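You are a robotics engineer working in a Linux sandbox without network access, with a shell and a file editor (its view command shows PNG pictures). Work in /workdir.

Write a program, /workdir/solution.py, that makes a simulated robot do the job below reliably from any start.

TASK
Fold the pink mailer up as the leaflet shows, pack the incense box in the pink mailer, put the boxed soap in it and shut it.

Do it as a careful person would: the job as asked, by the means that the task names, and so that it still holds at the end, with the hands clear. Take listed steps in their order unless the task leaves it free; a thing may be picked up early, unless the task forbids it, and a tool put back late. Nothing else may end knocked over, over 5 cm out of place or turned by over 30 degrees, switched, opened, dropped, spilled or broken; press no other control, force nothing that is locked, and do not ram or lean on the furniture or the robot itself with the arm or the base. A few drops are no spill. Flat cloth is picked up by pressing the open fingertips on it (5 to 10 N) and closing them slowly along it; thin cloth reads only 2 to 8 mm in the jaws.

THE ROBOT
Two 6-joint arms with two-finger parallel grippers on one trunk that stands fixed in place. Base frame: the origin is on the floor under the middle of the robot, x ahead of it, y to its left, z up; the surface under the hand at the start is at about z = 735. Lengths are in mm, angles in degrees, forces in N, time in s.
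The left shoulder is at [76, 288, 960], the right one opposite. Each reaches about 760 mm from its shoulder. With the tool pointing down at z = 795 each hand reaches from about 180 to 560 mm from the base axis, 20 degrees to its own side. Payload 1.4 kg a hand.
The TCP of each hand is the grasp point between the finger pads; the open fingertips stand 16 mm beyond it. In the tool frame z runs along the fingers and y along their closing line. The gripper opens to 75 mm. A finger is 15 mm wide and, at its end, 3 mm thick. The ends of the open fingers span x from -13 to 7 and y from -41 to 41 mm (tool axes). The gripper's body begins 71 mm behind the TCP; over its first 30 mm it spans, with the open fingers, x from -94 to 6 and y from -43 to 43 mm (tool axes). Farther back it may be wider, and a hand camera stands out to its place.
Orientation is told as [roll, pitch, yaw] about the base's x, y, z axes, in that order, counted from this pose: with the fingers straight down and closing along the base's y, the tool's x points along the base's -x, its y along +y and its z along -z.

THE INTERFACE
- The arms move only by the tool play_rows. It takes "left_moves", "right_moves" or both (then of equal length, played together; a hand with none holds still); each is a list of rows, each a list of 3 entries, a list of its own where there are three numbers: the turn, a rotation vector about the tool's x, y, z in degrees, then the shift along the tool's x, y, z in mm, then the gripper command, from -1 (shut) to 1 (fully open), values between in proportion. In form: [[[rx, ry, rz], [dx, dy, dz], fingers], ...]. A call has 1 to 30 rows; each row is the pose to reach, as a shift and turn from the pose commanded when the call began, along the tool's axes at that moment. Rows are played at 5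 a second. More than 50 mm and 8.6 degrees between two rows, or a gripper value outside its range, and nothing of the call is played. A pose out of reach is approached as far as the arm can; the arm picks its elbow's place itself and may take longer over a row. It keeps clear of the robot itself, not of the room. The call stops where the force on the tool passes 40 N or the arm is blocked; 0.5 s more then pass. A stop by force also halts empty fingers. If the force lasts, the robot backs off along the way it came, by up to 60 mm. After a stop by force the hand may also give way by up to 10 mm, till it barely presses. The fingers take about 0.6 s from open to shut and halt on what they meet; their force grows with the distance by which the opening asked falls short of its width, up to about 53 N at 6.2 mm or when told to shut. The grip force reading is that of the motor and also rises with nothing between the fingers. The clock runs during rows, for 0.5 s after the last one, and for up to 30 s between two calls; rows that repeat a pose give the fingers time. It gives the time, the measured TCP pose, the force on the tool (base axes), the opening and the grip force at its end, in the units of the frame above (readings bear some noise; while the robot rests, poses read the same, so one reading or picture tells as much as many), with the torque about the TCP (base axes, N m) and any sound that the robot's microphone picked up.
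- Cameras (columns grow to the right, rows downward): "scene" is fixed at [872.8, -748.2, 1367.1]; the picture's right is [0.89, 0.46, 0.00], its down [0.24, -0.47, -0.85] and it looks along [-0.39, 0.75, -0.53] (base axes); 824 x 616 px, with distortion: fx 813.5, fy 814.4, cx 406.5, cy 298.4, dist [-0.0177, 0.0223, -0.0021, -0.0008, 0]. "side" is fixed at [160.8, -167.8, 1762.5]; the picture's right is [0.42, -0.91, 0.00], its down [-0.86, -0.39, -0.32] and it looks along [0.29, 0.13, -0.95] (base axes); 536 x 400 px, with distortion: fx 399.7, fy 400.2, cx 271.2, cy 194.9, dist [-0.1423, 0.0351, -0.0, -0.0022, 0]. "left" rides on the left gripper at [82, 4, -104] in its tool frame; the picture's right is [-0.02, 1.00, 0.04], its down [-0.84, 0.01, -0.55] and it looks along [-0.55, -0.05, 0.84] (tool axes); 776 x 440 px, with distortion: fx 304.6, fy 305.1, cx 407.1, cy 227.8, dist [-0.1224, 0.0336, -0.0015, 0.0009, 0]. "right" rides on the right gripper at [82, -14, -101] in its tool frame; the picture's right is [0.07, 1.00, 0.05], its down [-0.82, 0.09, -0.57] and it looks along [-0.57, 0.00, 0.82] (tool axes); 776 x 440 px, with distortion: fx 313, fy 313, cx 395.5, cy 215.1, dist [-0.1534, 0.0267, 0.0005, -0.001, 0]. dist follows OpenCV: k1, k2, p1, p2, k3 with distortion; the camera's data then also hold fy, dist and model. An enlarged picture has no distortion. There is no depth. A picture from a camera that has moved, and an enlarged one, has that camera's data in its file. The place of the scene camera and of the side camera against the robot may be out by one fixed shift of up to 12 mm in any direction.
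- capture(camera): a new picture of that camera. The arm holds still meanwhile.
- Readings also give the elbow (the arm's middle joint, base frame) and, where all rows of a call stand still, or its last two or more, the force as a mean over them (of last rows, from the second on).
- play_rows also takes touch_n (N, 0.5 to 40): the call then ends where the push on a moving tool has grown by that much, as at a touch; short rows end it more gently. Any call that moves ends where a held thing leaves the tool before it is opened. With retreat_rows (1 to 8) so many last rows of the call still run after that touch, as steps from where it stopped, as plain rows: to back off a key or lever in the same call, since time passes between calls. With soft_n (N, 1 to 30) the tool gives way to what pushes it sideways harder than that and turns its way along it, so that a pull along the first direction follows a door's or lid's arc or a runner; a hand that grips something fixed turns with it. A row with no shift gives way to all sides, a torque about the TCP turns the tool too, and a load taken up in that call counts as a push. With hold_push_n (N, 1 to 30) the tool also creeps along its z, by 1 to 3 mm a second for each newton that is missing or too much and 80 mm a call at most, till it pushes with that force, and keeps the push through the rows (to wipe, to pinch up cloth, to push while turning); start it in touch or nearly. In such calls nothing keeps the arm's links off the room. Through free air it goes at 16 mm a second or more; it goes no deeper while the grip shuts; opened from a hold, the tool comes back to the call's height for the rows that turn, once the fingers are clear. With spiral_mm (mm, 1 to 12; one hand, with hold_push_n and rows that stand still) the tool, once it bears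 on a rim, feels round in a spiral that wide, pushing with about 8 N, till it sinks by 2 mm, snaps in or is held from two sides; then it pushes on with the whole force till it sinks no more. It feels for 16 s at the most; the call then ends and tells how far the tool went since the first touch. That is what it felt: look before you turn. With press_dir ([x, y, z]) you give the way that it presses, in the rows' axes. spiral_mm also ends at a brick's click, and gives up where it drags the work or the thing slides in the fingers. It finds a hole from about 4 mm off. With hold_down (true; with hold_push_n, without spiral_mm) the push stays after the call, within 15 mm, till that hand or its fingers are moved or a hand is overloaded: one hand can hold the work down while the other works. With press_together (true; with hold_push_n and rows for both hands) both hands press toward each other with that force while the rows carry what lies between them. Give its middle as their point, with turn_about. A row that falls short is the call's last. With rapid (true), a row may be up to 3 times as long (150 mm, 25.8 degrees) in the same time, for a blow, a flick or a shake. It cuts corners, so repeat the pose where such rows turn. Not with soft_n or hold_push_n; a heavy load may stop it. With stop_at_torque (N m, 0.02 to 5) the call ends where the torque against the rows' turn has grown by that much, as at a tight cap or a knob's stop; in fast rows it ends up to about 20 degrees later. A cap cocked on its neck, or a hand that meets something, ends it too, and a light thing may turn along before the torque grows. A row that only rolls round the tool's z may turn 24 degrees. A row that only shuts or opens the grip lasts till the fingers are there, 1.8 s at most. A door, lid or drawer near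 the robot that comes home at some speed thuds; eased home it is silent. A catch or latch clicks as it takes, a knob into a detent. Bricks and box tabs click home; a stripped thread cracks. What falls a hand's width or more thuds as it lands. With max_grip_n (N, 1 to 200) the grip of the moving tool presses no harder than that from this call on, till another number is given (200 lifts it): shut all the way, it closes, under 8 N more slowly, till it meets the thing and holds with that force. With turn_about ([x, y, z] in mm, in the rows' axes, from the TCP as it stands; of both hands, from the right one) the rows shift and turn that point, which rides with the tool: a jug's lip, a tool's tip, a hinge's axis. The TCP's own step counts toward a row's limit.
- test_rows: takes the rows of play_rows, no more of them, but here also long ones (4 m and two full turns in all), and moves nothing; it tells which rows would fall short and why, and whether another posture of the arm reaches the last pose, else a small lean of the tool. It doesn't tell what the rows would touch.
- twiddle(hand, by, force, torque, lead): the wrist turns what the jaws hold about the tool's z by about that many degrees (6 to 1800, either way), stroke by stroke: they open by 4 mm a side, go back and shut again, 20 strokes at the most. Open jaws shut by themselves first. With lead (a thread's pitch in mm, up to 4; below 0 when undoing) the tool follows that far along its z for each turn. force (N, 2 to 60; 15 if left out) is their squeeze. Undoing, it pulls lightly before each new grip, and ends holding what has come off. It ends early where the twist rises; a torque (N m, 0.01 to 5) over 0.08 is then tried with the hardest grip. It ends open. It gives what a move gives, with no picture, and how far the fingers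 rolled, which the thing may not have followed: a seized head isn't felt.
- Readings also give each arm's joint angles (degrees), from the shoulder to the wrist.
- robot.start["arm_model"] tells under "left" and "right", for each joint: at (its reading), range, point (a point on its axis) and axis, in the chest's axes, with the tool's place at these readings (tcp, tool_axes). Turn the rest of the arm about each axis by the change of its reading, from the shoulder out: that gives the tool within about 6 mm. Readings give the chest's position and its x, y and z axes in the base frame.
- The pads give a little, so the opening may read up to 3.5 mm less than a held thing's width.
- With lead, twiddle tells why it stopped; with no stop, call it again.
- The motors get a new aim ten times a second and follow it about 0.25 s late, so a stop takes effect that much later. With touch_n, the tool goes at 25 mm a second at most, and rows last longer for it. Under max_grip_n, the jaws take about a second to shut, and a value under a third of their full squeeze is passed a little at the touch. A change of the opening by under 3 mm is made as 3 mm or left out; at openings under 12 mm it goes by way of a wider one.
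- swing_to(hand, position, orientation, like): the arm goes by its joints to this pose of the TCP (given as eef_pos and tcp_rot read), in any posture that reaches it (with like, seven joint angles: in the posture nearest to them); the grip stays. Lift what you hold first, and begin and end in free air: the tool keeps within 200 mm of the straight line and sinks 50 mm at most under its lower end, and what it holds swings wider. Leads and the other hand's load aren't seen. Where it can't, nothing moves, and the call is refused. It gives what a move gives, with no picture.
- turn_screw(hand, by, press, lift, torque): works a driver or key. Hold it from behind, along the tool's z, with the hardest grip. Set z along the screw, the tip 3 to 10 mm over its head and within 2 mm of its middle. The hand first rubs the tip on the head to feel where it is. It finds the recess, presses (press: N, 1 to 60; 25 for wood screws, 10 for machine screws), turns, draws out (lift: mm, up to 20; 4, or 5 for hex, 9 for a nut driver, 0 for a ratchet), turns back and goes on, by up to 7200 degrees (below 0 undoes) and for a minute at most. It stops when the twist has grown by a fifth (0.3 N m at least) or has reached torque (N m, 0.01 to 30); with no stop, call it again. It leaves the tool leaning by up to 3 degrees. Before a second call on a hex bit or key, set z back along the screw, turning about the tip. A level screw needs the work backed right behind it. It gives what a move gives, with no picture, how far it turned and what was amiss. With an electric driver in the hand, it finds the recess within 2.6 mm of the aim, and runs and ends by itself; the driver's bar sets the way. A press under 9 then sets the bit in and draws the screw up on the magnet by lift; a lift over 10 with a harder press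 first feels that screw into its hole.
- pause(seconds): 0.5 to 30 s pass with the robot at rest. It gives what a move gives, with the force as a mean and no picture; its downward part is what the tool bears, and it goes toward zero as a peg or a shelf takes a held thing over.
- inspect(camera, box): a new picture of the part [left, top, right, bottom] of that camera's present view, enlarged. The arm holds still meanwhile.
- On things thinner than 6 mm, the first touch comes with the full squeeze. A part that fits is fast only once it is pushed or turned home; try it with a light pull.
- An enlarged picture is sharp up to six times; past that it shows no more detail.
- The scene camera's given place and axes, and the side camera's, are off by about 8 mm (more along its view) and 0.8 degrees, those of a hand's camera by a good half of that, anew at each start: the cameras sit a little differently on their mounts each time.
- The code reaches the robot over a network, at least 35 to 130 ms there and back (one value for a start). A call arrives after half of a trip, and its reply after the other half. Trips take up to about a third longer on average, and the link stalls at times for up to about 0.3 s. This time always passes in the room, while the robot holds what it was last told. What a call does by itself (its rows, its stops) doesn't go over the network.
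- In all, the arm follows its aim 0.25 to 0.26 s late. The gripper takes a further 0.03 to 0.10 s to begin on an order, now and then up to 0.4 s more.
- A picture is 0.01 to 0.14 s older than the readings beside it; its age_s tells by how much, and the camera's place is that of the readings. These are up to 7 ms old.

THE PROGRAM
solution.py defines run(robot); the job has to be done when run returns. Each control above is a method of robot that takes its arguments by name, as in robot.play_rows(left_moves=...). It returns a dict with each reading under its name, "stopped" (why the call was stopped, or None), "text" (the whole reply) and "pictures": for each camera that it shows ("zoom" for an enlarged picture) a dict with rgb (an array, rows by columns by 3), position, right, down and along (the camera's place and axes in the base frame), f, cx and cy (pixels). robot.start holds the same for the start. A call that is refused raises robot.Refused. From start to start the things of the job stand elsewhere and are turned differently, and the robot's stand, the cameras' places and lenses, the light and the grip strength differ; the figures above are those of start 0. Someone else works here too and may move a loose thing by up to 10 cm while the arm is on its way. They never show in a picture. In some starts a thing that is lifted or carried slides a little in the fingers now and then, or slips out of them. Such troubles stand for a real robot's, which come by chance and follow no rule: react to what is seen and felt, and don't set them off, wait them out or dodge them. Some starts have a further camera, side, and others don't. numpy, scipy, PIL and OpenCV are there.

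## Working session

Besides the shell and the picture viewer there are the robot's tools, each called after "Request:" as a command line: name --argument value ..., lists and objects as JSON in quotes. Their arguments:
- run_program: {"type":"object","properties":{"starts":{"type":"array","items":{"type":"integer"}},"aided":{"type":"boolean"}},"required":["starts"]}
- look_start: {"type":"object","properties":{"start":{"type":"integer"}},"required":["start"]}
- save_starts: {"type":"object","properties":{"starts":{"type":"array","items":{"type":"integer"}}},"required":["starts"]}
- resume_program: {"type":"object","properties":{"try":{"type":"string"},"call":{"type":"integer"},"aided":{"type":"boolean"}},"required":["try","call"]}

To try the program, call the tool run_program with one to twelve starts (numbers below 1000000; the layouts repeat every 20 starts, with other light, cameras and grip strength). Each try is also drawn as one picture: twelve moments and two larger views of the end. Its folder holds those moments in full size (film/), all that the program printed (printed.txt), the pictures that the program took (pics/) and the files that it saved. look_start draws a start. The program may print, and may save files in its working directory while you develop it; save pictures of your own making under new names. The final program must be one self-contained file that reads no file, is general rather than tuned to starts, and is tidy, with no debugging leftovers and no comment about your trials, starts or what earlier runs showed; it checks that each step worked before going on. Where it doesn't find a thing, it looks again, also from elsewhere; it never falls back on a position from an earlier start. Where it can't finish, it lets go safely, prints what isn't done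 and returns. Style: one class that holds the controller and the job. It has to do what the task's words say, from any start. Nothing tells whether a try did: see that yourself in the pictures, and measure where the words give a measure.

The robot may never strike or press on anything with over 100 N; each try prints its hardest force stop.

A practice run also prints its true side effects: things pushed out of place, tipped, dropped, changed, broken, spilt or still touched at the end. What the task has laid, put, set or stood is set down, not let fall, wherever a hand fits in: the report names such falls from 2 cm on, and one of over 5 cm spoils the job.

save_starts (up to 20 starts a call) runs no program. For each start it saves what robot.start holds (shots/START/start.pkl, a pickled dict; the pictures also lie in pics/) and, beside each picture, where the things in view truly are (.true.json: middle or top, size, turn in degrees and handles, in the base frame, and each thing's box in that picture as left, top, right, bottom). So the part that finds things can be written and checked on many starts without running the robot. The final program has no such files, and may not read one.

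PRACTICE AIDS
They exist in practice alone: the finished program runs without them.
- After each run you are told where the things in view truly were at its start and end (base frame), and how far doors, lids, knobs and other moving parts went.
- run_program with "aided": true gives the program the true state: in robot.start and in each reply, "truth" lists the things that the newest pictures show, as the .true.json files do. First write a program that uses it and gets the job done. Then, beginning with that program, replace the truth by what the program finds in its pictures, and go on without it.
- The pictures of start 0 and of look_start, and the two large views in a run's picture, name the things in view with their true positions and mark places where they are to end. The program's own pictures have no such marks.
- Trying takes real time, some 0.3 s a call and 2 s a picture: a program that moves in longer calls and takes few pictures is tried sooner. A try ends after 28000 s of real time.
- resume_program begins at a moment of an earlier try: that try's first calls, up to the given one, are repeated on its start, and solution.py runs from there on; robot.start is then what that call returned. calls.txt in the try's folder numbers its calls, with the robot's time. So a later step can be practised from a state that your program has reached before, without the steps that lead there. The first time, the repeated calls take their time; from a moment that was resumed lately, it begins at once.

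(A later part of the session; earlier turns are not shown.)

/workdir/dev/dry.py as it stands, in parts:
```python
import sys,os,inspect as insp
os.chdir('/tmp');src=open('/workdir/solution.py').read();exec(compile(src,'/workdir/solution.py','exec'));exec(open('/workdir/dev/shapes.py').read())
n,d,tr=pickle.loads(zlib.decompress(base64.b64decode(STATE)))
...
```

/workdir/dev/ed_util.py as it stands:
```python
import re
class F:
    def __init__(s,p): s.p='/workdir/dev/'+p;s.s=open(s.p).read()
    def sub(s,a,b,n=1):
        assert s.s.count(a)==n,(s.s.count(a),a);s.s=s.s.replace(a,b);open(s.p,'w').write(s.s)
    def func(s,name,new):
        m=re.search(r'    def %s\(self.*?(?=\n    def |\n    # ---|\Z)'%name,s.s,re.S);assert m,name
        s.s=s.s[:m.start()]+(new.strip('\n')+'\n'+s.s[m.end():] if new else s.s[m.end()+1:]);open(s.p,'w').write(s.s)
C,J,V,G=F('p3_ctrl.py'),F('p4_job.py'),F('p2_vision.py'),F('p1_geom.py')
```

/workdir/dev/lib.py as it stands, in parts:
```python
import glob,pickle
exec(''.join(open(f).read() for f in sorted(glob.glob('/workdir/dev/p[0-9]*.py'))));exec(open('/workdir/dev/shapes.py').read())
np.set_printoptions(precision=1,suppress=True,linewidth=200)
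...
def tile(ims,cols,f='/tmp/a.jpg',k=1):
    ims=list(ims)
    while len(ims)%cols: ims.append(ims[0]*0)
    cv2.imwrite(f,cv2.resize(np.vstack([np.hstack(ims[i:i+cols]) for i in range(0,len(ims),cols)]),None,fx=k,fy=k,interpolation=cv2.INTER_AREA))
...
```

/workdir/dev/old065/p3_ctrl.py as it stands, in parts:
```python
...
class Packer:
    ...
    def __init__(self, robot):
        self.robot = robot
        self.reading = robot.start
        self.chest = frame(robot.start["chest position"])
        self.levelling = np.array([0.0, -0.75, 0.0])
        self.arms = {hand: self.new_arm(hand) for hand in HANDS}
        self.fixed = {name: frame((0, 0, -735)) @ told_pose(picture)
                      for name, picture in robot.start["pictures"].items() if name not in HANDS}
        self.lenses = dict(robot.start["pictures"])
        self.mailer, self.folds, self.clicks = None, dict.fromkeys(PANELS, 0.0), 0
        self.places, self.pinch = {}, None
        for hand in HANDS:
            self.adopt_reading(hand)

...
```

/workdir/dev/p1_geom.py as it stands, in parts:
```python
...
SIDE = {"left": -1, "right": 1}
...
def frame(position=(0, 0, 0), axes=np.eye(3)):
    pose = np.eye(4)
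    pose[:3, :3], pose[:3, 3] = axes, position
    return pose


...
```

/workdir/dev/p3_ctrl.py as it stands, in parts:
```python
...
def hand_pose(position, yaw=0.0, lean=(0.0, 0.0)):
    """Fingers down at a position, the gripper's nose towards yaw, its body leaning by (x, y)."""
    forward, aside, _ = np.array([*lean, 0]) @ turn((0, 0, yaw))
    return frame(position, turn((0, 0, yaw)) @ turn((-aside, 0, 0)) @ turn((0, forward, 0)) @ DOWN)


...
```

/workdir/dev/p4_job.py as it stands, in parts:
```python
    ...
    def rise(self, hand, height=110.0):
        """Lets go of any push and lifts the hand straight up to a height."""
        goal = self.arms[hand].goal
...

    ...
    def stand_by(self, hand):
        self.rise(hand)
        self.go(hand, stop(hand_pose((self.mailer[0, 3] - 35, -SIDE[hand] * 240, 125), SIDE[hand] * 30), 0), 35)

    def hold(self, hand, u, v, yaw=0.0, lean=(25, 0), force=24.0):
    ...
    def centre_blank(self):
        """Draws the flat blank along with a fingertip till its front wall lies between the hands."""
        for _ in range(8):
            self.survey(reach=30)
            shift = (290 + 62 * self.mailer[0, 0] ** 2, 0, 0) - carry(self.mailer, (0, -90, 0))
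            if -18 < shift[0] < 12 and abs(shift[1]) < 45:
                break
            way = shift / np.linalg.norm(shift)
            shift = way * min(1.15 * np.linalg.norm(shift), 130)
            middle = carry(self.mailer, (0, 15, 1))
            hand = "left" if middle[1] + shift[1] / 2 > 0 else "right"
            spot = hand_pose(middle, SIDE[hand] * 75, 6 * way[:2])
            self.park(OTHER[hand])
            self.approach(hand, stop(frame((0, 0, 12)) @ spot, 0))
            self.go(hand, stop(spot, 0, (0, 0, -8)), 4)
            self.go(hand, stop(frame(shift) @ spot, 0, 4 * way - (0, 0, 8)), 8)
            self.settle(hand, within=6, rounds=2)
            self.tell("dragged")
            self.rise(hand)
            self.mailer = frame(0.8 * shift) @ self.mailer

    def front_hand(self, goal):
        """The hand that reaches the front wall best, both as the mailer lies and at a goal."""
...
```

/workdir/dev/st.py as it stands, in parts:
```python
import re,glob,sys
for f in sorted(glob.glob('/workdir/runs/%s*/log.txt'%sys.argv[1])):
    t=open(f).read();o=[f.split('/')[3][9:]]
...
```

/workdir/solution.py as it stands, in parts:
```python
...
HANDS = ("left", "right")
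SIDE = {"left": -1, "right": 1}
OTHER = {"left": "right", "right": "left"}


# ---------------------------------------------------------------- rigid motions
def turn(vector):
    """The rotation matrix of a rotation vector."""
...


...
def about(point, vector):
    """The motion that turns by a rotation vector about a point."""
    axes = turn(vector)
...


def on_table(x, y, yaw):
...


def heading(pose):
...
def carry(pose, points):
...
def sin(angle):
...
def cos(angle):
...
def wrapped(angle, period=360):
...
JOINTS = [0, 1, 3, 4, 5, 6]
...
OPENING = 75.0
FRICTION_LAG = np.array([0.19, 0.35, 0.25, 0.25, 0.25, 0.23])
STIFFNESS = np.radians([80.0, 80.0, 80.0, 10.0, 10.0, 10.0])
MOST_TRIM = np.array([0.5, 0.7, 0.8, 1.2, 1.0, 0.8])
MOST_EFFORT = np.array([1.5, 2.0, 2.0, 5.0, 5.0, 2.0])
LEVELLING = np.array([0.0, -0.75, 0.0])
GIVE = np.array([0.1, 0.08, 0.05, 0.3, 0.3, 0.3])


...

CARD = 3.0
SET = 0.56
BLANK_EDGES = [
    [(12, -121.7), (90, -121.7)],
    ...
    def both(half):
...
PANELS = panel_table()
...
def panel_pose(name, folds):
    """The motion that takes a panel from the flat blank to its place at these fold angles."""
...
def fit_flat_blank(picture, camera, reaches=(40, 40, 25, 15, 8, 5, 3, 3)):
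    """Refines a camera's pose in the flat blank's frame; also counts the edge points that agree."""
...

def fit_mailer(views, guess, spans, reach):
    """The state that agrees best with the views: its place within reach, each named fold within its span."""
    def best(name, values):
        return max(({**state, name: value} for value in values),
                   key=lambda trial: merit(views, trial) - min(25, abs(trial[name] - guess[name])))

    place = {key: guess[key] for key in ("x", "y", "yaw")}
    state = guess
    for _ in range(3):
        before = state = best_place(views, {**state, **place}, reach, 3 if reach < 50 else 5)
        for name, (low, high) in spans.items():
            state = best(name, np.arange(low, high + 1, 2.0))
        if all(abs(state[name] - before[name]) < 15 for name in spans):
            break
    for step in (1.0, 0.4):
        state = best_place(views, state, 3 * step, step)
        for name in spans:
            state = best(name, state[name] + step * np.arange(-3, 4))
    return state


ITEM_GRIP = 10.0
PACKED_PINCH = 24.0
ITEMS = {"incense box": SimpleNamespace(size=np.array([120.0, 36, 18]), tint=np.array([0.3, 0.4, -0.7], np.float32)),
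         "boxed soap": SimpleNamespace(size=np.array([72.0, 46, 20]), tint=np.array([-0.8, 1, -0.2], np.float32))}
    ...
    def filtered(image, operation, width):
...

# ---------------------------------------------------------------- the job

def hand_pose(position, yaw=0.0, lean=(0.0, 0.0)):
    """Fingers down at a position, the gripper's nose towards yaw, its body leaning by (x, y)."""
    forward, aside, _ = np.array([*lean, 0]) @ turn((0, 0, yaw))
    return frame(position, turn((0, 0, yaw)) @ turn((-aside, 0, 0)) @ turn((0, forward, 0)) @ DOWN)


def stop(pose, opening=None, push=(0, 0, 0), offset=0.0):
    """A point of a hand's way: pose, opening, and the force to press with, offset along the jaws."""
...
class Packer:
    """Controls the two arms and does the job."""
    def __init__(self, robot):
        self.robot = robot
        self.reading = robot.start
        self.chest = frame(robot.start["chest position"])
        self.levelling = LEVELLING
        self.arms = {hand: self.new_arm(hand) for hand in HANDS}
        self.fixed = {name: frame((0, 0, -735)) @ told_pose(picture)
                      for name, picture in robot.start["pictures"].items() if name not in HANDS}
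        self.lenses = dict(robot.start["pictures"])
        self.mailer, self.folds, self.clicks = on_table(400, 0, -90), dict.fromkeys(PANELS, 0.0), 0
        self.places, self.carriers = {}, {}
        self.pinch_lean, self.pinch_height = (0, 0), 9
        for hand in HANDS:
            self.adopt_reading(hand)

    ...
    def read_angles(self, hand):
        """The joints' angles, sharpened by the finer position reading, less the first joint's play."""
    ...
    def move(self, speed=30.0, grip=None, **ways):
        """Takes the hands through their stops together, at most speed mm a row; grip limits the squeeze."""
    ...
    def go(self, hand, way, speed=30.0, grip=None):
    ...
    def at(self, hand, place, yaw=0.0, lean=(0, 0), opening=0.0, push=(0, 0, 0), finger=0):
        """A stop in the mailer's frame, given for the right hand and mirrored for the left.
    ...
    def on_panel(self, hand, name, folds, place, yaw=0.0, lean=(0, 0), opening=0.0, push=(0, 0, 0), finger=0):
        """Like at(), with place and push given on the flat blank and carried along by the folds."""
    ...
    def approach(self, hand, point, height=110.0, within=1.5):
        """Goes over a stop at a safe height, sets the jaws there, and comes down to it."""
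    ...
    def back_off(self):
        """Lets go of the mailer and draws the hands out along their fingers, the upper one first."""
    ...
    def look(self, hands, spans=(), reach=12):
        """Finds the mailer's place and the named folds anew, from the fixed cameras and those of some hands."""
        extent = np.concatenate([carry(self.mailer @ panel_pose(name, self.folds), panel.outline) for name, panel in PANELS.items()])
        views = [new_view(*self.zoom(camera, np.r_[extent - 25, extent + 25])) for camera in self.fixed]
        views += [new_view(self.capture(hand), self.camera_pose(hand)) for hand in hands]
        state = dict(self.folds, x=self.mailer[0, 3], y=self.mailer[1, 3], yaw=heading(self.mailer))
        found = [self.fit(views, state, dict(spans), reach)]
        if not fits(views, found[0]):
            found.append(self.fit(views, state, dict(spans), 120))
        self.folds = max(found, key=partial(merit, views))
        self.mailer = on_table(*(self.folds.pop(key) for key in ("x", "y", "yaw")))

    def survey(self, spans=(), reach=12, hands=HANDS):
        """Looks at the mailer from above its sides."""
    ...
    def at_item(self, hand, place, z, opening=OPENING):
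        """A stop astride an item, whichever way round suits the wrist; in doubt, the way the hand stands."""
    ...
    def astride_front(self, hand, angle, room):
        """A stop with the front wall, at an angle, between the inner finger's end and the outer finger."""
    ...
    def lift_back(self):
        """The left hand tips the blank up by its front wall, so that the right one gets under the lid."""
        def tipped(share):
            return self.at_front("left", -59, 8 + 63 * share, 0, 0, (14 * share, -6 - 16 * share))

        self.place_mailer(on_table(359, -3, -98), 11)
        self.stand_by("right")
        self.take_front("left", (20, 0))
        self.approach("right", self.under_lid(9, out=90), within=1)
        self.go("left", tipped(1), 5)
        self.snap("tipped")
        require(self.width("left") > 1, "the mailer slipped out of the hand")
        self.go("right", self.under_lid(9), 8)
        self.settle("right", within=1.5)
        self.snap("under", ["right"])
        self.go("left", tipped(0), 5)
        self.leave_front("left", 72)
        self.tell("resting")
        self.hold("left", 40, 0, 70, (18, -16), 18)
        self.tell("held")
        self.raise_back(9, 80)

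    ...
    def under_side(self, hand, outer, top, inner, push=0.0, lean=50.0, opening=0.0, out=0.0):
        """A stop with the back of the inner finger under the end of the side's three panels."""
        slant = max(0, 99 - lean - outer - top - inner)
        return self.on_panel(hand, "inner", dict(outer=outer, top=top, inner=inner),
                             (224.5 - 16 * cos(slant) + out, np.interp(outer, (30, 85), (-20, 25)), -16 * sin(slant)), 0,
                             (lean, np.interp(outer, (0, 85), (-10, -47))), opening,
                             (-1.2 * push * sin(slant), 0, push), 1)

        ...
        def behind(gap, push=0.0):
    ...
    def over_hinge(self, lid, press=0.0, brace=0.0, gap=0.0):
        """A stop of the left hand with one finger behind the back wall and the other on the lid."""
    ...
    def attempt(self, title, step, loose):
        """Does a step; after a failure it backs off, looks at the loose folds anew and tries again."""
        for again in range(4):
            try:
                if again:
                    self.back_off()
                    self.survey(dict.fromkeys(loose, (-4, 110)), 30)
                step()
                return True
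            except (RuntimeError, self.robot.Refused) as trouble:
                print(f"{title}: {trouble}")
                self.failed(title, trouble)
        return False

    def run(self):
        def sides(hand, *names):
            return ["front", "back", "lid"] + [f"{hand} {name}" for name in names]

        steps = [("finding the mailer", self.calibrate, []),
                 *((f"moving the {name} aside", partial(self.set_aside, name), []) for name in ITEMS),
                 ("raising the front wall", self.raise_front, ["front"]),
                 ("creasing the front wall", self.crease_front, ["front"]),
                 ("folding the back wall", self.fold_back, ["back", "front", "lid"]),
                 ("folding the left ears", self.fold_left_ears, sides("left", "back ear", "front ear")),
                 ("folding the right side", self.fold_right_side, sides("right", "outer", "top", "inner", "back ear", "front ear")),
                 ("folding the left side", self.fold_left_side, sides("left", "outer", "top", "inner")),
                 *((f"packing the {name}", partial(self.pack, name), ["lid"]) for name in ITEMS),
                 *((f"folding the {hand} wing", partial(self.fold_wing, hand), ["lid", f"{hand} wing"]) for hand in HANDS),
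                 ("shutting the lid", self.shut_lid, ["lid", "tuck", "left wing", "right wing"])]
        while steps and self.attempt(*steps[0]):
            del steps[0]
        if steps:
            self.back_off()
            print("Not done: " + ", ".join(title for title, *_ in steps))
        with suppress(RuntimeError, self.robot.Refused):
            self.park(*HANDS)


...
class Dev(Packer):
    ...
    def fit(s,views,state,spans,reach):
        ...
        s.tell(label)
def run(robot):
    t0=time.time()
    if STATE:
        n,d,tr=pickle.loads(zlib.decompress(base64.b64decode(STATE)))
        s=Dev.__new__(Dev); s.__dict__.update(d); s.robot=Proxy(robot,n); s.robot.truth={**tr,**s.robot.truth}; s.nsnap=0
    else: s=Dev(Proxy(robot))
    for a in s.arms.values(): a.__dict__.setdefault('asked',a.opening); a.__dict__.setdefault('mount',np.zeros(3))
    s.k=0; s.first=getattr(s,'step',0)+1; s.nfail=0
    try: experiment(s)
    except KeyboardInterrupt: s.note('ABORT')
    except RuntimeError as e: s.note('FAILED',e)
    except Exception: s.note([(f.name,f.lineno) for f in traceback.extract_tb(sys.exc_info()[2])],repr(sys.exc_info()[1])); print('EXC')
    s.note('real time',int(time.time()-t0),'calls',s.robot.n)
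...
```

```bash
cd /workdir; cat > /tmp/e.py <<'E'
exec(open('dev/ed_util.py').read())
J.sub("hand_pose(middle, SIDE[hand] * 75, 6 * way[:2])","hand_pose(middle, SIDE[hand] * 75, 6 * way[:2] - (8, SIDE[hand] * 8))")
J.sub("""            self.rise(hand)
            self.mailer = frame(0.8 * shift) @ self.mailer
""","""            self.mailer = frame(0.8 * shift) @ self.mailer
            self.rise(hand)
""")
E
python3 /tmp/e.py; grep "^tipped\|^under\|^resting\|^held" runs/06[78]*/log.txt | sed 's/runs\///; s/\/log.txt//' | grep "under\|held" | cut -c1-170; ls runs/068_start62 | grep -i "tipped\|under"
```

```text
067_start41:under [357, -7, 797] y-102 t14 F:62 Lw:1 | R 59.6,255.2,15.5 e 1.0,-0.7,-2.5 F 1,1,-0 w0.0 g41
067_start41:held [361, -4, 736] y-97 t0 B:6 lid:4 | L -40.6,-3.7,2.8 e -0.6,-3.7,2.8 F -2,-2,21 w0.0 g44
067_start45:under [357, -6, 805] y-101 t13 F:64 Lw:1 | R 58.7,258.5,21.3 e 0.1,2.6,3.3 F -1,4,-1 w0.0 g40
067_start45:held [362, -4, 744] y-96 t0 B:7 lid:5 | L -42.2,-3.1,3.1 e -2.2,-3.1,3.1 F -1,-2,25 w0.0 g36
067_start46:under [360, -8, 797] y-101 t13 F:63 | R 58.8,256.3,19.0 e 0.2,0.4,1.0 F -0,-1,-0 w0.0 g43
067_start46:held [365, -6, 736] y-96 t0 B:7 lid:5 | L -38.3,-5.6,2.1 e 1.7,-5.6,2.1 F -1,-2,22 w0.0 g46
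067_start47:under [355, -7, 797] y-101 t14 F:62 Lw:1 | R 58.8,255.3,17.0 e 0.2,-0.5,-1.0 F 0,-2,0 w0.0 g45
067_start47:held [360, -5, 737] y-96 t0 B:5 lid:4 | L -40.8,-4.6,3.2 e -0.8,-4.6,3.2 F -2,-2,25 w0.0 g40
067_start48:under [357, -9, 803] y-100 t13 F:63 | R 59.2,256.3,18.5 e 0.6,0.4,0.5 F 1,-3,0 w0.0 g40
067_start48:held [362, -7, 742] y-96 t0 B:6 lid:5 | L -42.5,-4.1,1.9 e -2.5,-4.1,1.9 F -0,-2,23 w0.0 g46 | R 59.7,257.2,17.2 e 1.1,1.4,-0.8 F 1,2,0 w0.0 g40
067_start51:under [357, -5, 794] y-100 t13 F:63 | R 57.9,255.6,17.3 e -0.7,-0.3,-0.7 F 1,2,-2 w0.0 g44
067_start51:held [362, -4, 733] y-95 t0 B:7 lid:5 | L -42.5,-5.5,2.8 e -2.5,-5.5,2.8 F -1,-1,23 w0.0 g42
067_start56:under [361, -20, 794] y-102 t14 F:63 Lw:1 | R 59.0,255.3,17.6 e 0.4,-0.6,-0.4 F 0,-0,-1 w0.0 g40
067_start56:held [367, -17, 733] y-97 t0 B:6 lid:5 | L -42.2,-2.6,1.5 e -2.2,-2.6,1.5 F -1,-2,22 w0.0 g36
067_start57:under [359, -7, 795] y-102 t13 F:63 | R 59.1,256.7,18.6 e 0.5,0.9,0.6 F -0,-1,-1 w0.0 g38
067_start57:held [365, -4, 734] y-97 t0 B:7 lid:5 | L -44.0,-2.6,2.8 e -4.0,-2.6,2.8 F -1,-1,22 w0.0 g39
067_start58:under [356, -9, 803] y-102 t14 F:62 | R 57.7,256.4,19.9 e -0.9,0.6,1.9 F 1,0,1 w0.0 g34
067_start58:held [360, -9, 745] y-97 t0 B:4 lid:3 | L -39.4,-5.8,1.0 e 0.6,-5.8,1.0 F 0,-2,21 w0.0 g37
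068_start61:under [358, -8, 804] y-101 t13 F:64 Lw:1 | R 58.6,254.9,17.1 e 0.0,-1.0,-0.9 F 0,1,-0 w0.0 g44
068_start61:held [362, -5, 743] y-96 t0 B:6 lid:5 | L -41.7,-3.6,2.4 e -1.7,-3.6,2.4 F -0,-1,21 w0.0 g45
068_start62:under [359, -7, 792] y-98 t10 | L -31.9,-63.8,68.0 e -1.9,-4.8,-3.0 F -0,-0,-0 w2.4 g26 | R 58.1,256.4,17.9 e -0.5,0.5,-0.1 F 0,-1,0 w0.0 g44
068_start62:held Ro:0 | L -39.7,-3.9,2.3 e 0.3,-3.9,2.3 F -1,-2,21 w0.0 g39
068_start62:under [362, -21, 803] y-100 t13 F:63 Lw:1 | R 58.9,256.4,18.1 e 0.3,0.5,0.1 F 2,-5,1 w0.0 g42
068_start62:held [366, -19, 743] y-95 t0 B:7 lid:5 | L -40.5,-1.7,1.8 e -0.5,-1.7,1.8 F -0,-1,21 w0.0 g44
068_start67:under [357, 1, 803] y-101 t13 F:63 | R 58.5,256.7,18.6 e -0.1,0.8,0.6 F -1,-0,0 w0.0 g45
068_start67:held [362, 4, 744] y-96 t0 B:5 lid:4 | L -40.9,-4.5,3.2 e -0.9,-4.5,3.2 F -2,-1,24 w0.0 g45
068_start69:under [361, -8, 794] y-101 t14 F:62 | R 58.0,255.8,18.5 e -0.6,0.0,0.5 F 1,-2,0 w0.0 g39
068_start69:held [366, -5, 733] y-96 t0 B:6 lid:4 | L -44.0,-2.2,2.4 e -4.0,-2.2,2.4 F 0,-2,22 w0.0 g40
068_start70:under [363, -4, 801] y-101 t13 F:63 | R 59.4,255.4,17.3 e 0.8,-0.4,-0.7 F 1,-3,1 w0.0 g40
068_start70:held [367, -4, 742] y-96 t0 B:6 lid:5 | L -42.3,-4.8,1.8 e -2.3,-4.8,1.8 F 0,-1,21 w0.0 g39
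068_start72:under [372, 0, 793] y-99 t10 F:65 | R 58.1,256.9,20.7 e -0.5,1.0,2.7 F -0,-1,0 w0.0 g42
068_start72:held [373, -2, 744] y-94 t0 B:7 lid:5 | L -42.6,-2.9,2.3 e -2.6,-2.9,2.3 F -1,-1,23 w0.0 g39
068_start73:under [362, -7, 804] y-100 t13 F:63 | R 59.0,255.3,17.9 e 0.4,-0.5,-0.1 F -1,-0,0 w0.0 g43
068_start73:held [366, -5, 744] y-95 t0 B:6 lid:5 | L -40.0,-4.8,0.8 e -0.0,-4.8,0.8 F -0,-1,22 w0.0 g43
068_start74:under [361, -5, 805] y-101 t14 F:63 Lw:1 | R 58.9,255.2,18.0 e 0.3,-0.7,-0.0 F 1,-0,0 w0.0 g46
068_start74:held [366, -2, 746] y-96 t0 B:6 lid:4 | L -39.4,-2.9,3.0 e 0.6,-2.9,3.0 F -1,-1,20 w0.0 g46
068_start78:under [358, -14, 800] y-102 t14 F:62 Lw:1 | R 57.9,256.7,17.2 e -0.7,0.8,-0.8 F -1,-2,1 w0.0 g39
068_start78:held [362, -10, 740] y-97 t0 B:4 lid:3 | L -39.7,-7.1,-0.1 e 0.3,-7.1,-0.1 F 0,-2,20 w0.0 g39
068_start79:under [363, -4, 803] y-101 t13 F:63 | R 59.5,256.9,17.8 e 0.9,1.1,-0.2 F 1,-4,1 w0.0 g38
068_start79:held [369, -1, 743] y-97 t0 B:7 lid:5 | L -43.1,-1.6,2.8 e -3.1,-1.6,2.8 F -0,-2,23 w0.0 g35
s020_tipped_scene.pkl
s020_tipped_scene.png
s021_under_right.pkl
s021_under_right.png
s026_tipped_scene.pkl
s026_tipped_scene.png
s027_under_right.pkl
s027_under_right.png
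```

```bash
cd /workdir; sed -n 46,51p runs/068_start62/log.txt | cut -c1-220; cat > /tmp/r.py <<'E'
exec(open('/workdir/dev/lib.py').read())
I=[cv2.resize(cv2.imread(f),(560,360)) for f in sorted(glob.glob('runs/068_start62/s02[0167]_*.png'))]
tile(I,2,k=1)
E
python3 /tmp/r.py
```

```text
crease! [361, -9, 743] y-97 t0 F:78 Lfe:-1 Rfe:-1 | L -162.8,-52.2,171.2 e -0.2,-0.2,1.2 F -1,-2,-0 w74.8 g0 | R 156.1,-48.7,164.3 e -1.2,-5.9,-5.7 F 1,-0,0 w74.4 g0
== mark crease call 238 t 302.0
pinched F:90 | L -29.1,-59.6,9.7 e 0.9,-0.7,0.7 F -1,-1,0 w2.2 g30 | R 237.3,-14.0,121.5 e -0.7,-4.6,-3.5 F 0,-0,1 w0.0 g43
tipped [358, -10, 793] y-98 t10 F:59 | L -30.8,-64.0,68.3 e -0.8,-5.0,-2.7 F 1,-0,-2 w2.4 g26 | R 148.5,256.5,17.5 e -0.1,0.7,-0.5 F 1,0,0 w0.0 g44
under [359, -7, 792] y-98 t10 | L -31.9,-63.8,68.0 e -1.9,-4.8,-3.0 F -0,-0,-0 w2.4 g26 | R 58.1,256.4,17.9 e -0.5,0.5,-0.1 F 0,-1,0 w0.0 g44
resting [363, -17, 743] y-96 t0 F:78 Rbe:1 Ro:2? Rw:1 | L -29.6,-74.3,84.6 e 0.4,-1.6,2.6 F 1,0,-2 w45.4 g0
```

View /tmp/a.jpg

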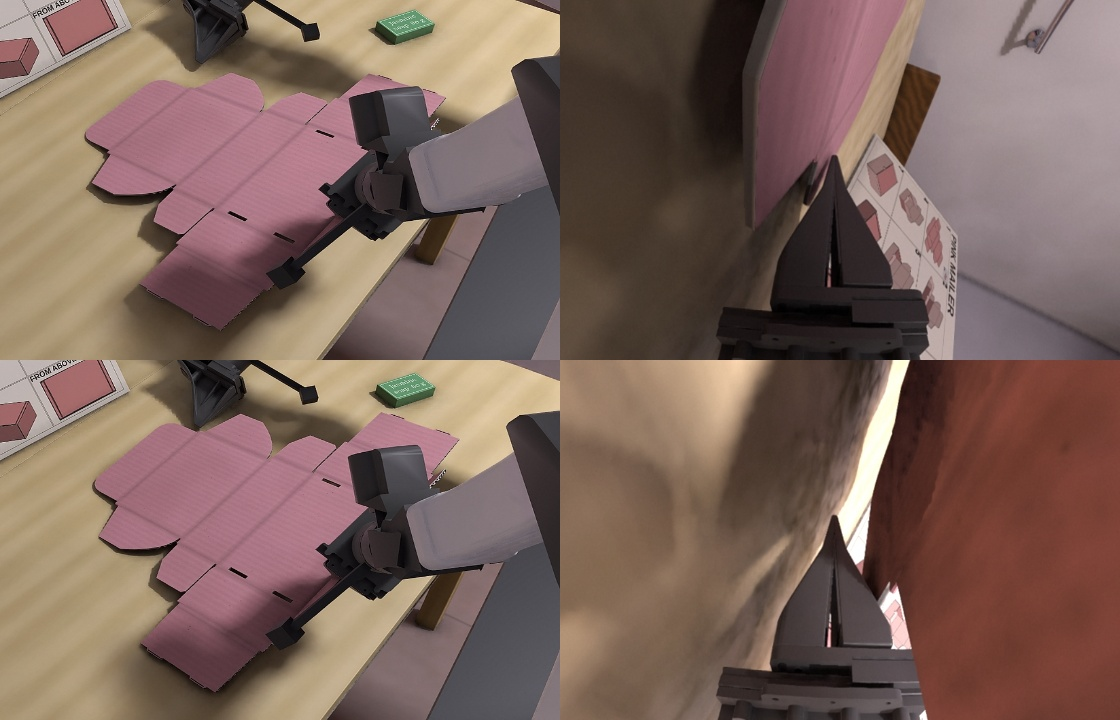

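```bash
cd /workdir; cat > /tmp/e.py <<'E'
exec(open('dev/ed_util.py').read())
J.sub('self.go("left", tipped(1), 5)','self.go("left", tipped(1), 5, 40)')
J.sub("""                    self.back_off()
                    self.survey(dict.fromkeys(loose, (-4, 110)), 30)
""","""                    self.back_off()
                if again and loose:
                    self.survey(dict.fromkeys(loose, (-4, 110)), 30)
""")
J.sub("except (RuntimeError, self.robot.Refused) as trouble:","except (RuntimeError, ValueError, cv2.error, self.robot.Refused) as trouble:")
C.sub("self.mailer, self.folds, self.clicks = on_table(400, 0, -90), dict.fromkeys(PANELS, 0.0), 0","self.mailer, self.folds, self.clicks = None, dict.fromkeys(PANELS, 0.0), 0")
E
python3 /tmp/e.py
cat > dev/build_final.py <<'E'
import glob,re,ast
src=''.join(open(f).read() for f in sorted(glob.glob('/workdir/dev/p[0-9]*.py')))
src=re.sub(r'(?m)^ +self\.(tell|snap|note|mark|failed)\(.*\n','',src).replace('self.fit(','fit_mailer(')
src=src.rstrip('\n')+'\n\n\ndef run(robot):\n    Packer(robot).run()\n'
tree=ast.parse(src);open('/workdir/solution.py','w').write(src)
names=[n.name for n in ast.walk(tree) if isinstance(n,ast.FunctionDef)]+[t.id for n in tree.body if isinstance(n,ast.Assign) for t in n.targets if isinstance(t,ast.Name)]
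print('unused',[n for n in names if len(re.findall(r'\b%s\b'%n,src))<2])
attrs=set(re.findall(r'self\.(\w+)',src));stored={n.attr for n in ast.walk(tree) if isinstance(n,ast.Attribute) and isinstance(n.ctx,ast.Store)}
print('undefined',attrs-set(names)-stored,'lines',src.count('\n'),'long',sum(len(l)>120 for l in src.split('\n')))
E
python3 dev/build_final.py; python3 -m pyflakes --version; python3 -m black --version; awk 'length>120{print FILENAME": "$0}' solution.py | cut -c13-
```

```text
unused ['__init__']
undefined set() lines 1567 long 32
               "tuck": ("lid", (0, 236.8), (1, 0), both([(77.6, 236.8), (77.6, 271), (75, 281), (67, 290), (56, 292.7)]))}
                 ("front ear", "front", [(u, -v) for u, v in ear[::-1]]), ("back ear", "back", ear), ("wing", "lid", wing),
         return cv2.morphologyEx(image, operation, cv2.getStructuringElement(cv2.MORPH_ELLIPSE, (int(width / cell) | 1,) * 2))
         labels = cv2.connectedComponents(filtered(np.uint8(tint > ground[peak] + contrast[peak] / 2), cv2.MORPH_OPEN, 10))[1]
         model = SimpleNamespace(tool=frame(told["tcp"], Rotation.from_matrix(np.transpose(told["tool_axes"])).as_matrix()),
         return SimpleNamespace(model=model, bracket=camera, camera=camera, offsets=np.zeros(6), give=GIVE, mount=np.zeros(3),
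         level = (frame(arm.mount + (0, 0, self.levelling[2] - 735)) @ about(np.array([400, 0, 735]), [*self.levelling[:2], 0])
         arm.angles, arm.goal, arm.opening, arm.push, arm.offset = angles, point.pose, point.opening, point.push, point.offset
         arm.aim = np.clip(angles + arm.trim + arm.effort + lag * arm.way + strain, *(arm.model.range.T + [[0.5], [-0.5]]))
         self.move(45, 200, **{hand: stop(hand_pose((330, -s * 170, 200), s * 20, (0, -s * 20)), OPENING) for hand, s in SIDE.items()})
             seen, agreeing = max((seen, agreeing), fit_flat_blank(picture, inverse(search_blank(picture, camera)[1]) @ camera),
         return SimpleNamespace(hand=hand, angles=self.read_angles(hand), camera=seen, picture=picture, agreeing=agreeing)
         extent = np.concatenate([carry(self.mailer @ panel_pose(name, self.folds), panel.outline) for name, panel in PANELS.items()])
         middle = on_table(*np.clip([*self.mailer[:2, 3], wrapped(heading(self.mailer) + 90) * 0.7], (370, -30, -22), (420, 30, 22)))
         self.move(40, 200, **{hand: [stop(middle @ hand_pose((-60, -s * 160, 170), s * 25, (-10, -s * 30)), OPENING)] * 2
                 self.approach(hand, stop(self.at_item(hand, place, 85).pose @ frame((12, 0, 0), turn((0, 15, 0))), OPENING), within=3)
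             point = self.at(hand, (-25, heel, z), 90, (0, lean), width or OPENING, (0, 0.2 * force if width else 0, -force), -1)
         """Forks the front wall till it stays up far enough to be pinched; after a vain stroke the fork is set differently."""
             self.go(hand, [self.astride_front(hand, a, 8) for a in np.linspace(angle, 90, 3 + int(abs(90 - angle) / 4))], 2.5, 30)
         point.pose = about(carry(self.mailer, (SIDE[hand] * 93, 0, 0)), SIDE[hand] * tilt * self.mailer[:3, 1]) @ point.pose
             return self.on_panel(hand, "lid", dict(back=self.folds["back"], lid=lid), (u, 220, CARD + 3), 80, (45, -35), 0, (0, 0, -push))
                              (224.5 - 16 * cos(slant) + out, np.interp(outer, (30, 85), (-20, 25)), -16 * sin(slant)), 0,
             self.go(hand, [deep(*way) for way in [(81, 17, 28), (85, 18, 19), (89, 18, 10), (90, 18, 0)] for _ in range(3)], 3, 30)
                     self.folds.update({f"{hand} {name}": 90 for name in ("outer", "top", "inner", "front ear", "back ear")})
             return self.on_panel(hand, "wing", folds, (124, 176, -gap), -90, (38, np.interp(angle, (30, 100), (0, -17))),
         point = self.on_panel("right", "tuck", dict(back=90), (48 + out, 262 + 0.8 * out, CARD / 2), 90, (50, 0), opening)
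         way = [self.at("left", (190, 60, 110), 0, (35, 0)), self.at("left", (130, 95, 50), 0, (65, 7)), behind(25), behind(12)]
         self.move(5, left=behind(0, 0.5), right=[self.at_tuck(lid - 3, a - lid, push=(0, 1.2, -2)) for a in (25, 50, 90)])
         return self.on_panel("right", "tuck", dict(back=90, lid=lid, tuck=tuck), (4, 276, -gap), 80, (25, -24), 0, (0, drag, push))
         self.go("left", [self.at("left", (150, 60, 150), 70, (45, 20), 75)] + [self.over_hinge(lid, gap=gap) for gap in (30, 8)], 25, 200)
                  ("folding the right side", self.fold_right_side, sides("right", "outer", "top", "inner", "back ear", "front ear")),
                  *((f"folding the {hand} wing", partial(self.fold_wing, hand), ["lid", f"{hand} wing"]) for hand in HANDS),
python3.13: No module named pyflakes
python3.13: No module named black
```

```bash
cd /workdir; cp solution.py /tmp/before.py; mkdir -p dev/old068; cp dev/p[0-9]*.py dev/old068/; cat > /tmp/e.py <<'E'
exec(open('dev/ed_util.py').read())
def wrap(f,a,b):
    """break the line that holds a+' '+b between them, aligning with the innermost open bracket"""
    key=a+' '+b;assert f.s.count(key)==1,(f.s.count(key),key)
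    i=f.s.index(key)+len(a);j=i;depth=0
    while True:
        j-=1;c=f.s[j]
        if c in ')]}':depth+=1
        elif c in '([{':
            if not depth:break
            depth-=1
    col=j-f.s.rfind('\n',0,j)
    f.sub(key,a+'\n'+' '*col+b)
wrap(G,'"tuck": ("lid", (0, 236.8), (1, 0),','both(')
wrap(G,'for u, v in ear[::-1]]),','("back ear"')
wrap(C,'bracket=camera, camera=camera, offsets=np.zeros(6), give=GIVE,','mount=')
C.sub("mount=np.zeros(3),\n                               trim=np.zeros(6), effort=np.zeros(6), way=np.zeros(6), opening","mount=np.zeros(3), trim=np.zeros(6), effort=np.zeros(6), way=np.zeros(6),\n                               opening")
wrap(C,'lag * arm.way + strain,','*(arm.model')
wrap(C,'s * 20, (0, -s * 20)), OPENING)','for hand, s in')
wrap(C,'max((seen, agreeing),','fit_flat_blank(')
wrap(C,'angles=self.read_angles(hand), camera=seen,','picture=picture')
wrap(J,'panel_pose(name, self.folds), panel.outline)','for name, panel')
wrap(J,'wrapped(heading(self.mailer) + 90) * 0.7],','(370, -30, -22)')
wrap(J,'(0, lean), width or OPENING,','(0, 0.2 * force')
wrap(J,'lid=lid), (u, 220, CARD + 3),','80, (45, -35)')
wrap(J,'(89, 18, 10), (90, 18, 0)]','for _ in range(3)')
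wrap(J,'{f"{hand} {name}": 90','for name in ("outer"')
wrap(J,'way = [self.at("left", (190, 60, 110), 0, (35, 0)), self.at("left", (130, 95, 50), 0, (65, 7)),','behind(25)')
wrap(J,'self.move(5, left=behind(0, 0.5),','right=[')
wrap(J,'lid=lid, tuck=tuck), (4, 276, -gap),','80, (25, -24)')
wrap(J,'("folding the right side", self.fold_right_side,','sides(')
wrap(J,'["lid", f"{hand} wing"])','for hand in HANDS')
wrap(J,'(48 + out, 262 + 0.8 * out, CARD / 2),','90, (50, 0)')
J.sub("""(124, 176, -gap), -90, (38, np.interp(angle, (30, 100), (0, -17))),
                                 0, (0, 0, push))""","""(124, 176, -gap),
                                 -90, (38, np.interp(angle, (30, 100), (0, -17))), 0, (0, 0, push))""")
import subprocess,ast
subprocess.run('python3 dev/build_final.py',shell=True)
print('same',ast.dump(ast.parse(open('solution.py').read()))==ast.dump(ast.parse(open('/tmp/before.py').read())))
V.sub("""        return cv2.morphologyEx(image, operation, cv2.getStructuringElement(cv2.MORPH_ELLIPSE, (int(width / cell) | 1,) * 2))
""","""        disc = cv2.getStructuringElement(cv2.MORPH_ELLIPSE, (int(width / cell) | 1,) * 2)
        return cv2.morphologyEx(image, operation, disc)
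""")
V.sub("""        labels = cv2.connectedComponents(filtered(np.uint8(tint > ground[peak] + contrast[peak] / 2), cv2.MORPH_OPEN, 10))[1]
""","""        tinted = np.uint8(tint > ground[peak] + contrast[peak] / 2)
        labels = cv2.connectedComponents(filtered(tinted, cv2.MORPH_OPEN, 10))[1]
""")
C.sub("""        model = SimpleNamespace(tool=frame(told["tcp"], Rotation.from_matrix(np.transpose(told["tool_axes"])).as_matrix()),
                                **{key: np.array(told[key], float)[JOINTS] for key in ("at", "range", "point", "axis")})
""","""        axes = Rotation.from_matrix(np.transpose(told["tool_axes"])).as_matrix()
        joints = {key: np.array(told[key], float)[JOINTS] for key in ("at", "range", "point", "axis")}
        model = SimpleNamespace(tool=frame(told["tcp"], axes), **joints)
""")
C.sub("""        level = (frame(arm.mount + (0, 0, self.levelling[2] - 735)) @ about(np.array([400, 0, 735]), [*self.levelling[:2], 0])
                 @ self.chest)
""","""        tilt = about(np.array([400, 0, TABLE]), [*self.levelling[:2], 0])
        level = frame(arm.mount + (0, 0, self.levelling[2] - TABLE)) @ tilt @ self.chest
""")
C.sub("frame((0, 0, -735))","frame((0, 0, -TABLE))")
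G.sub('''OTHER = {"left": "right", "right": "left"}
''','''OTHER = {"left": "right", "right": "left"}
TABLE = 735.0  # the table's nominal height; the calibration finds the true one
''')
C.sub("""        arm.angles, arm.goal, arm.opening, arm.push, arm.offset = angles, point.pose, point.opening, point.push, point.offset
""","""        arm.angles, arm.goal = angles, point.pose
        arm.opening, arm.push, arm.offset = point.opening, point.push, point.offset
""")
J.sub("""        self.move(40, 200, **{hand: [stop(middle @ hand_pose((-60, -s * 160, 170), s * 25, (-10, -s * 30)), OPENING)] * 2
                              for hand, s in SIDE.items() if hand in hands})
""","""        posts = {hand: middle @ hand_pose((-60, -s * 160, 170), s * 25, (-10, -s * 30)) for hand, s in SIDE.items()}
        self.move(40, 200, **{hand: [stop(posts[hand], OPENING)] * 2 for hand in hands})
""")
J.sub("""                self.approach(hand, stop(self.at_item(hand, place, 85).pose @ frame((12, 0, 0), turn((0, 15, 0))), OPENING), within=3)
""","""                lookout = self.at_item(hand, place, 85).pose @ frame((12, 0, 0), turn((0, 15, 0)))
                self.approach(hand, stop(lookout, OPENING), within=3)
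""")
J.sub('''"""Forks the front wall till it stays up far enough to be pinched; after a vain stroke the fork is set differently."""''',
      '''"""Forks the front wall till it can be pinched; after a vain stroke the fork is set differently."""''')
J.sub("""            self.go(hand, [self.astride_front(hand, a, 8) for a in np.linspace(angle, 90, 3 + int(abs(90 - angle) / 4))], 2.5, 30)
""","""            rising = np.linspace(angle, 90, 3 + int(abs(90 - angle) / 4))
            self.go(hand, [self.astride_front(hand, a, 8) for a in rising], 2.5, 30)
""")
J.sub("""        point.pose = about(carry(self.mailer, (SIDE[hand] * 93, 0, 0)), SIDE[hand] * tilt * self.mailer[:3, 1]) @ point.pose
""","""        foot = carry(self.mailer, (SIDE[hand] * 93, 0, 0))
        point.pose = about(foot, SIDE[hand] * tilt * self.mailer[:3, 1]) @ point.pose
""")
J.sub("""        return self.on_panel(hand, "inner", dict(outer=outer, top=top, inner=inner),
                             (224.5 - 16 * cos(slant) + out, np.interp(outer, (30, 85), (-20, 25)), -16 * sin(slant)), 0,
""","""        place = (224.5 - 16 * cos(slant) + out, np.interp(outer, (30, 85), (-20, 25)), -16 * sin(slant))
        return self.on_panel(hand, "inner", dict(outer=outer, top=top, inner=inner), place, 0,
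""")
J.sub("""        self.go("left", [self.at("left", (150, 60, 150), 70, (45, 20), 75)] + [self.over_hinge(lid, gap=gap) for gap in (30, 8)], 25, 200)
""","""        aside = self.at("left", (150, 60, 150), 70, (45, 20), OPENING)
        self.go("left", [aside] + [self.over_hinge(lid, gap=gap) for gap in (30, 8)], 25, 200)
""")
V.sub("""ITEM_GRIP = 10.0
PACKED_PINCH = 24.0
""","")
C.sub("""# ---------------------------------------------------------------- the job

""","""# ---------------------------------------------------------------- the job

ITEM_GRIP = 10.0  # N, gentle enough for light cartons
PACKED_PINCH = 24.0  # the height at which the front wall is pinched above packed items


""")
G.sub("""FRICTION_LAG = np.array([0.19, 0.35, 0.25, 0.25, 0.25, 0.23])
STIFFNESS = np.radians([80.0, 80.0, 80.0, 10.0, 10.0, 10.0])
MOST_TRIM = np.array([0.5, 0.7, 0.8, 1.2, 1.0, 0.8])
MOST_EFFORT = np.array([1.5, 2.0, 2.0, 5.0, 5.0, 2.0])
LEVELLING = np.array([0.0, -0.75, 0.0])
GIVE = np.array([0.1, 0.08, 0.05, 0.3, 0.3, 0.3])
""","""FRICTION_LAG = np.array([0.19, 0.35, 0.25, 0.25, 0.25, 0.23])  # how far each joint trails its command
STIFFNESS = np.radians([80.0, 80.0, 80.0, 10.0, 10.0, 10.0])  # N m per degree
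MOST_TRIM = np.array([0.5, 0.7, 0.8, 1.2, 1.0, 0.8])  # largest correction of a free hand's joints
MOST_EFFORT = np.array([1.5, 2.0, 2.0, 5.0, 5.0, 2.0])  # and of a pushing hand's
LEVELLING = np.array([0.0, -0.75, 0.0])  # the calibration's first guess of the trunk's roll, pitch and lift
GIVE = np.array([0.1, 0.08, 0.05, 0.3, 0.3, 0.3])  # and of the joints' unread bending, in degrees per N m
""")
G.sub("""CARD = 3.0
SET = 0.56
""","""CARD = 3.0  # thickness
SET = 0.56  # the share of a fold that a crease keeps
""")
E
python3 /tmp/e.py; python3 dev/build_final.py; grep -n "#" solution.py | grep -v -- "-----"; grep -n "print\|open(" solution.py; python3 -c "import solution"
```

```text
unused ['__init__']
undefined set() lines 1586 long 12
same True
unused ['__init__']
undefined set() lines 1597 long 0
21:TABLE = 735.0  # the table's nominal height; the calibration finds the true one
107:FRICTION_LAG = np.array([0.19, 0.35, 0.25, 0.25, 0.25, 0.23])  # how far each joint trails its command
108:STIFFNESS = np.radians([80.0, 80.0, 80.0, 10.0, 10.0, 10.0])  # N m per degree
109:MOST_TRIM = np.array([0.5, 0.7, 0.8, 1.2, 1.0, 0.8])  # largest correction of a free hand's joints
110:MOST_EFFORT = np.array([1.5, 2.0, 2.0, 5.0, 5.0, 2.0])  # and of a pushing hand's
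111:LEVELLING = np.array([0.0, -0.75, 0.0])  # the calibration's first guess of the trunk's roll, pitch and lift
112:GIVE = np.array([0.1, 0.08, 0.05, 0.3, 0.3, 0.3])  # and of the joints' unread bending, in degrees per N m
149:CARD = 3.0  # thickness
150:SET = 0.56  # the share of a fold that a crease keeps
521:ITEM_GRIP = 10.0  # N, gentle enough for light cartons
522:PACKED_PINCH = 24.0  # the height at which the front wall is pinched above packed items
1567:                print(f"{title}: {trouble}")
1591:            print("Not done: " + ", ".join(title for title, *_ in steps))
```

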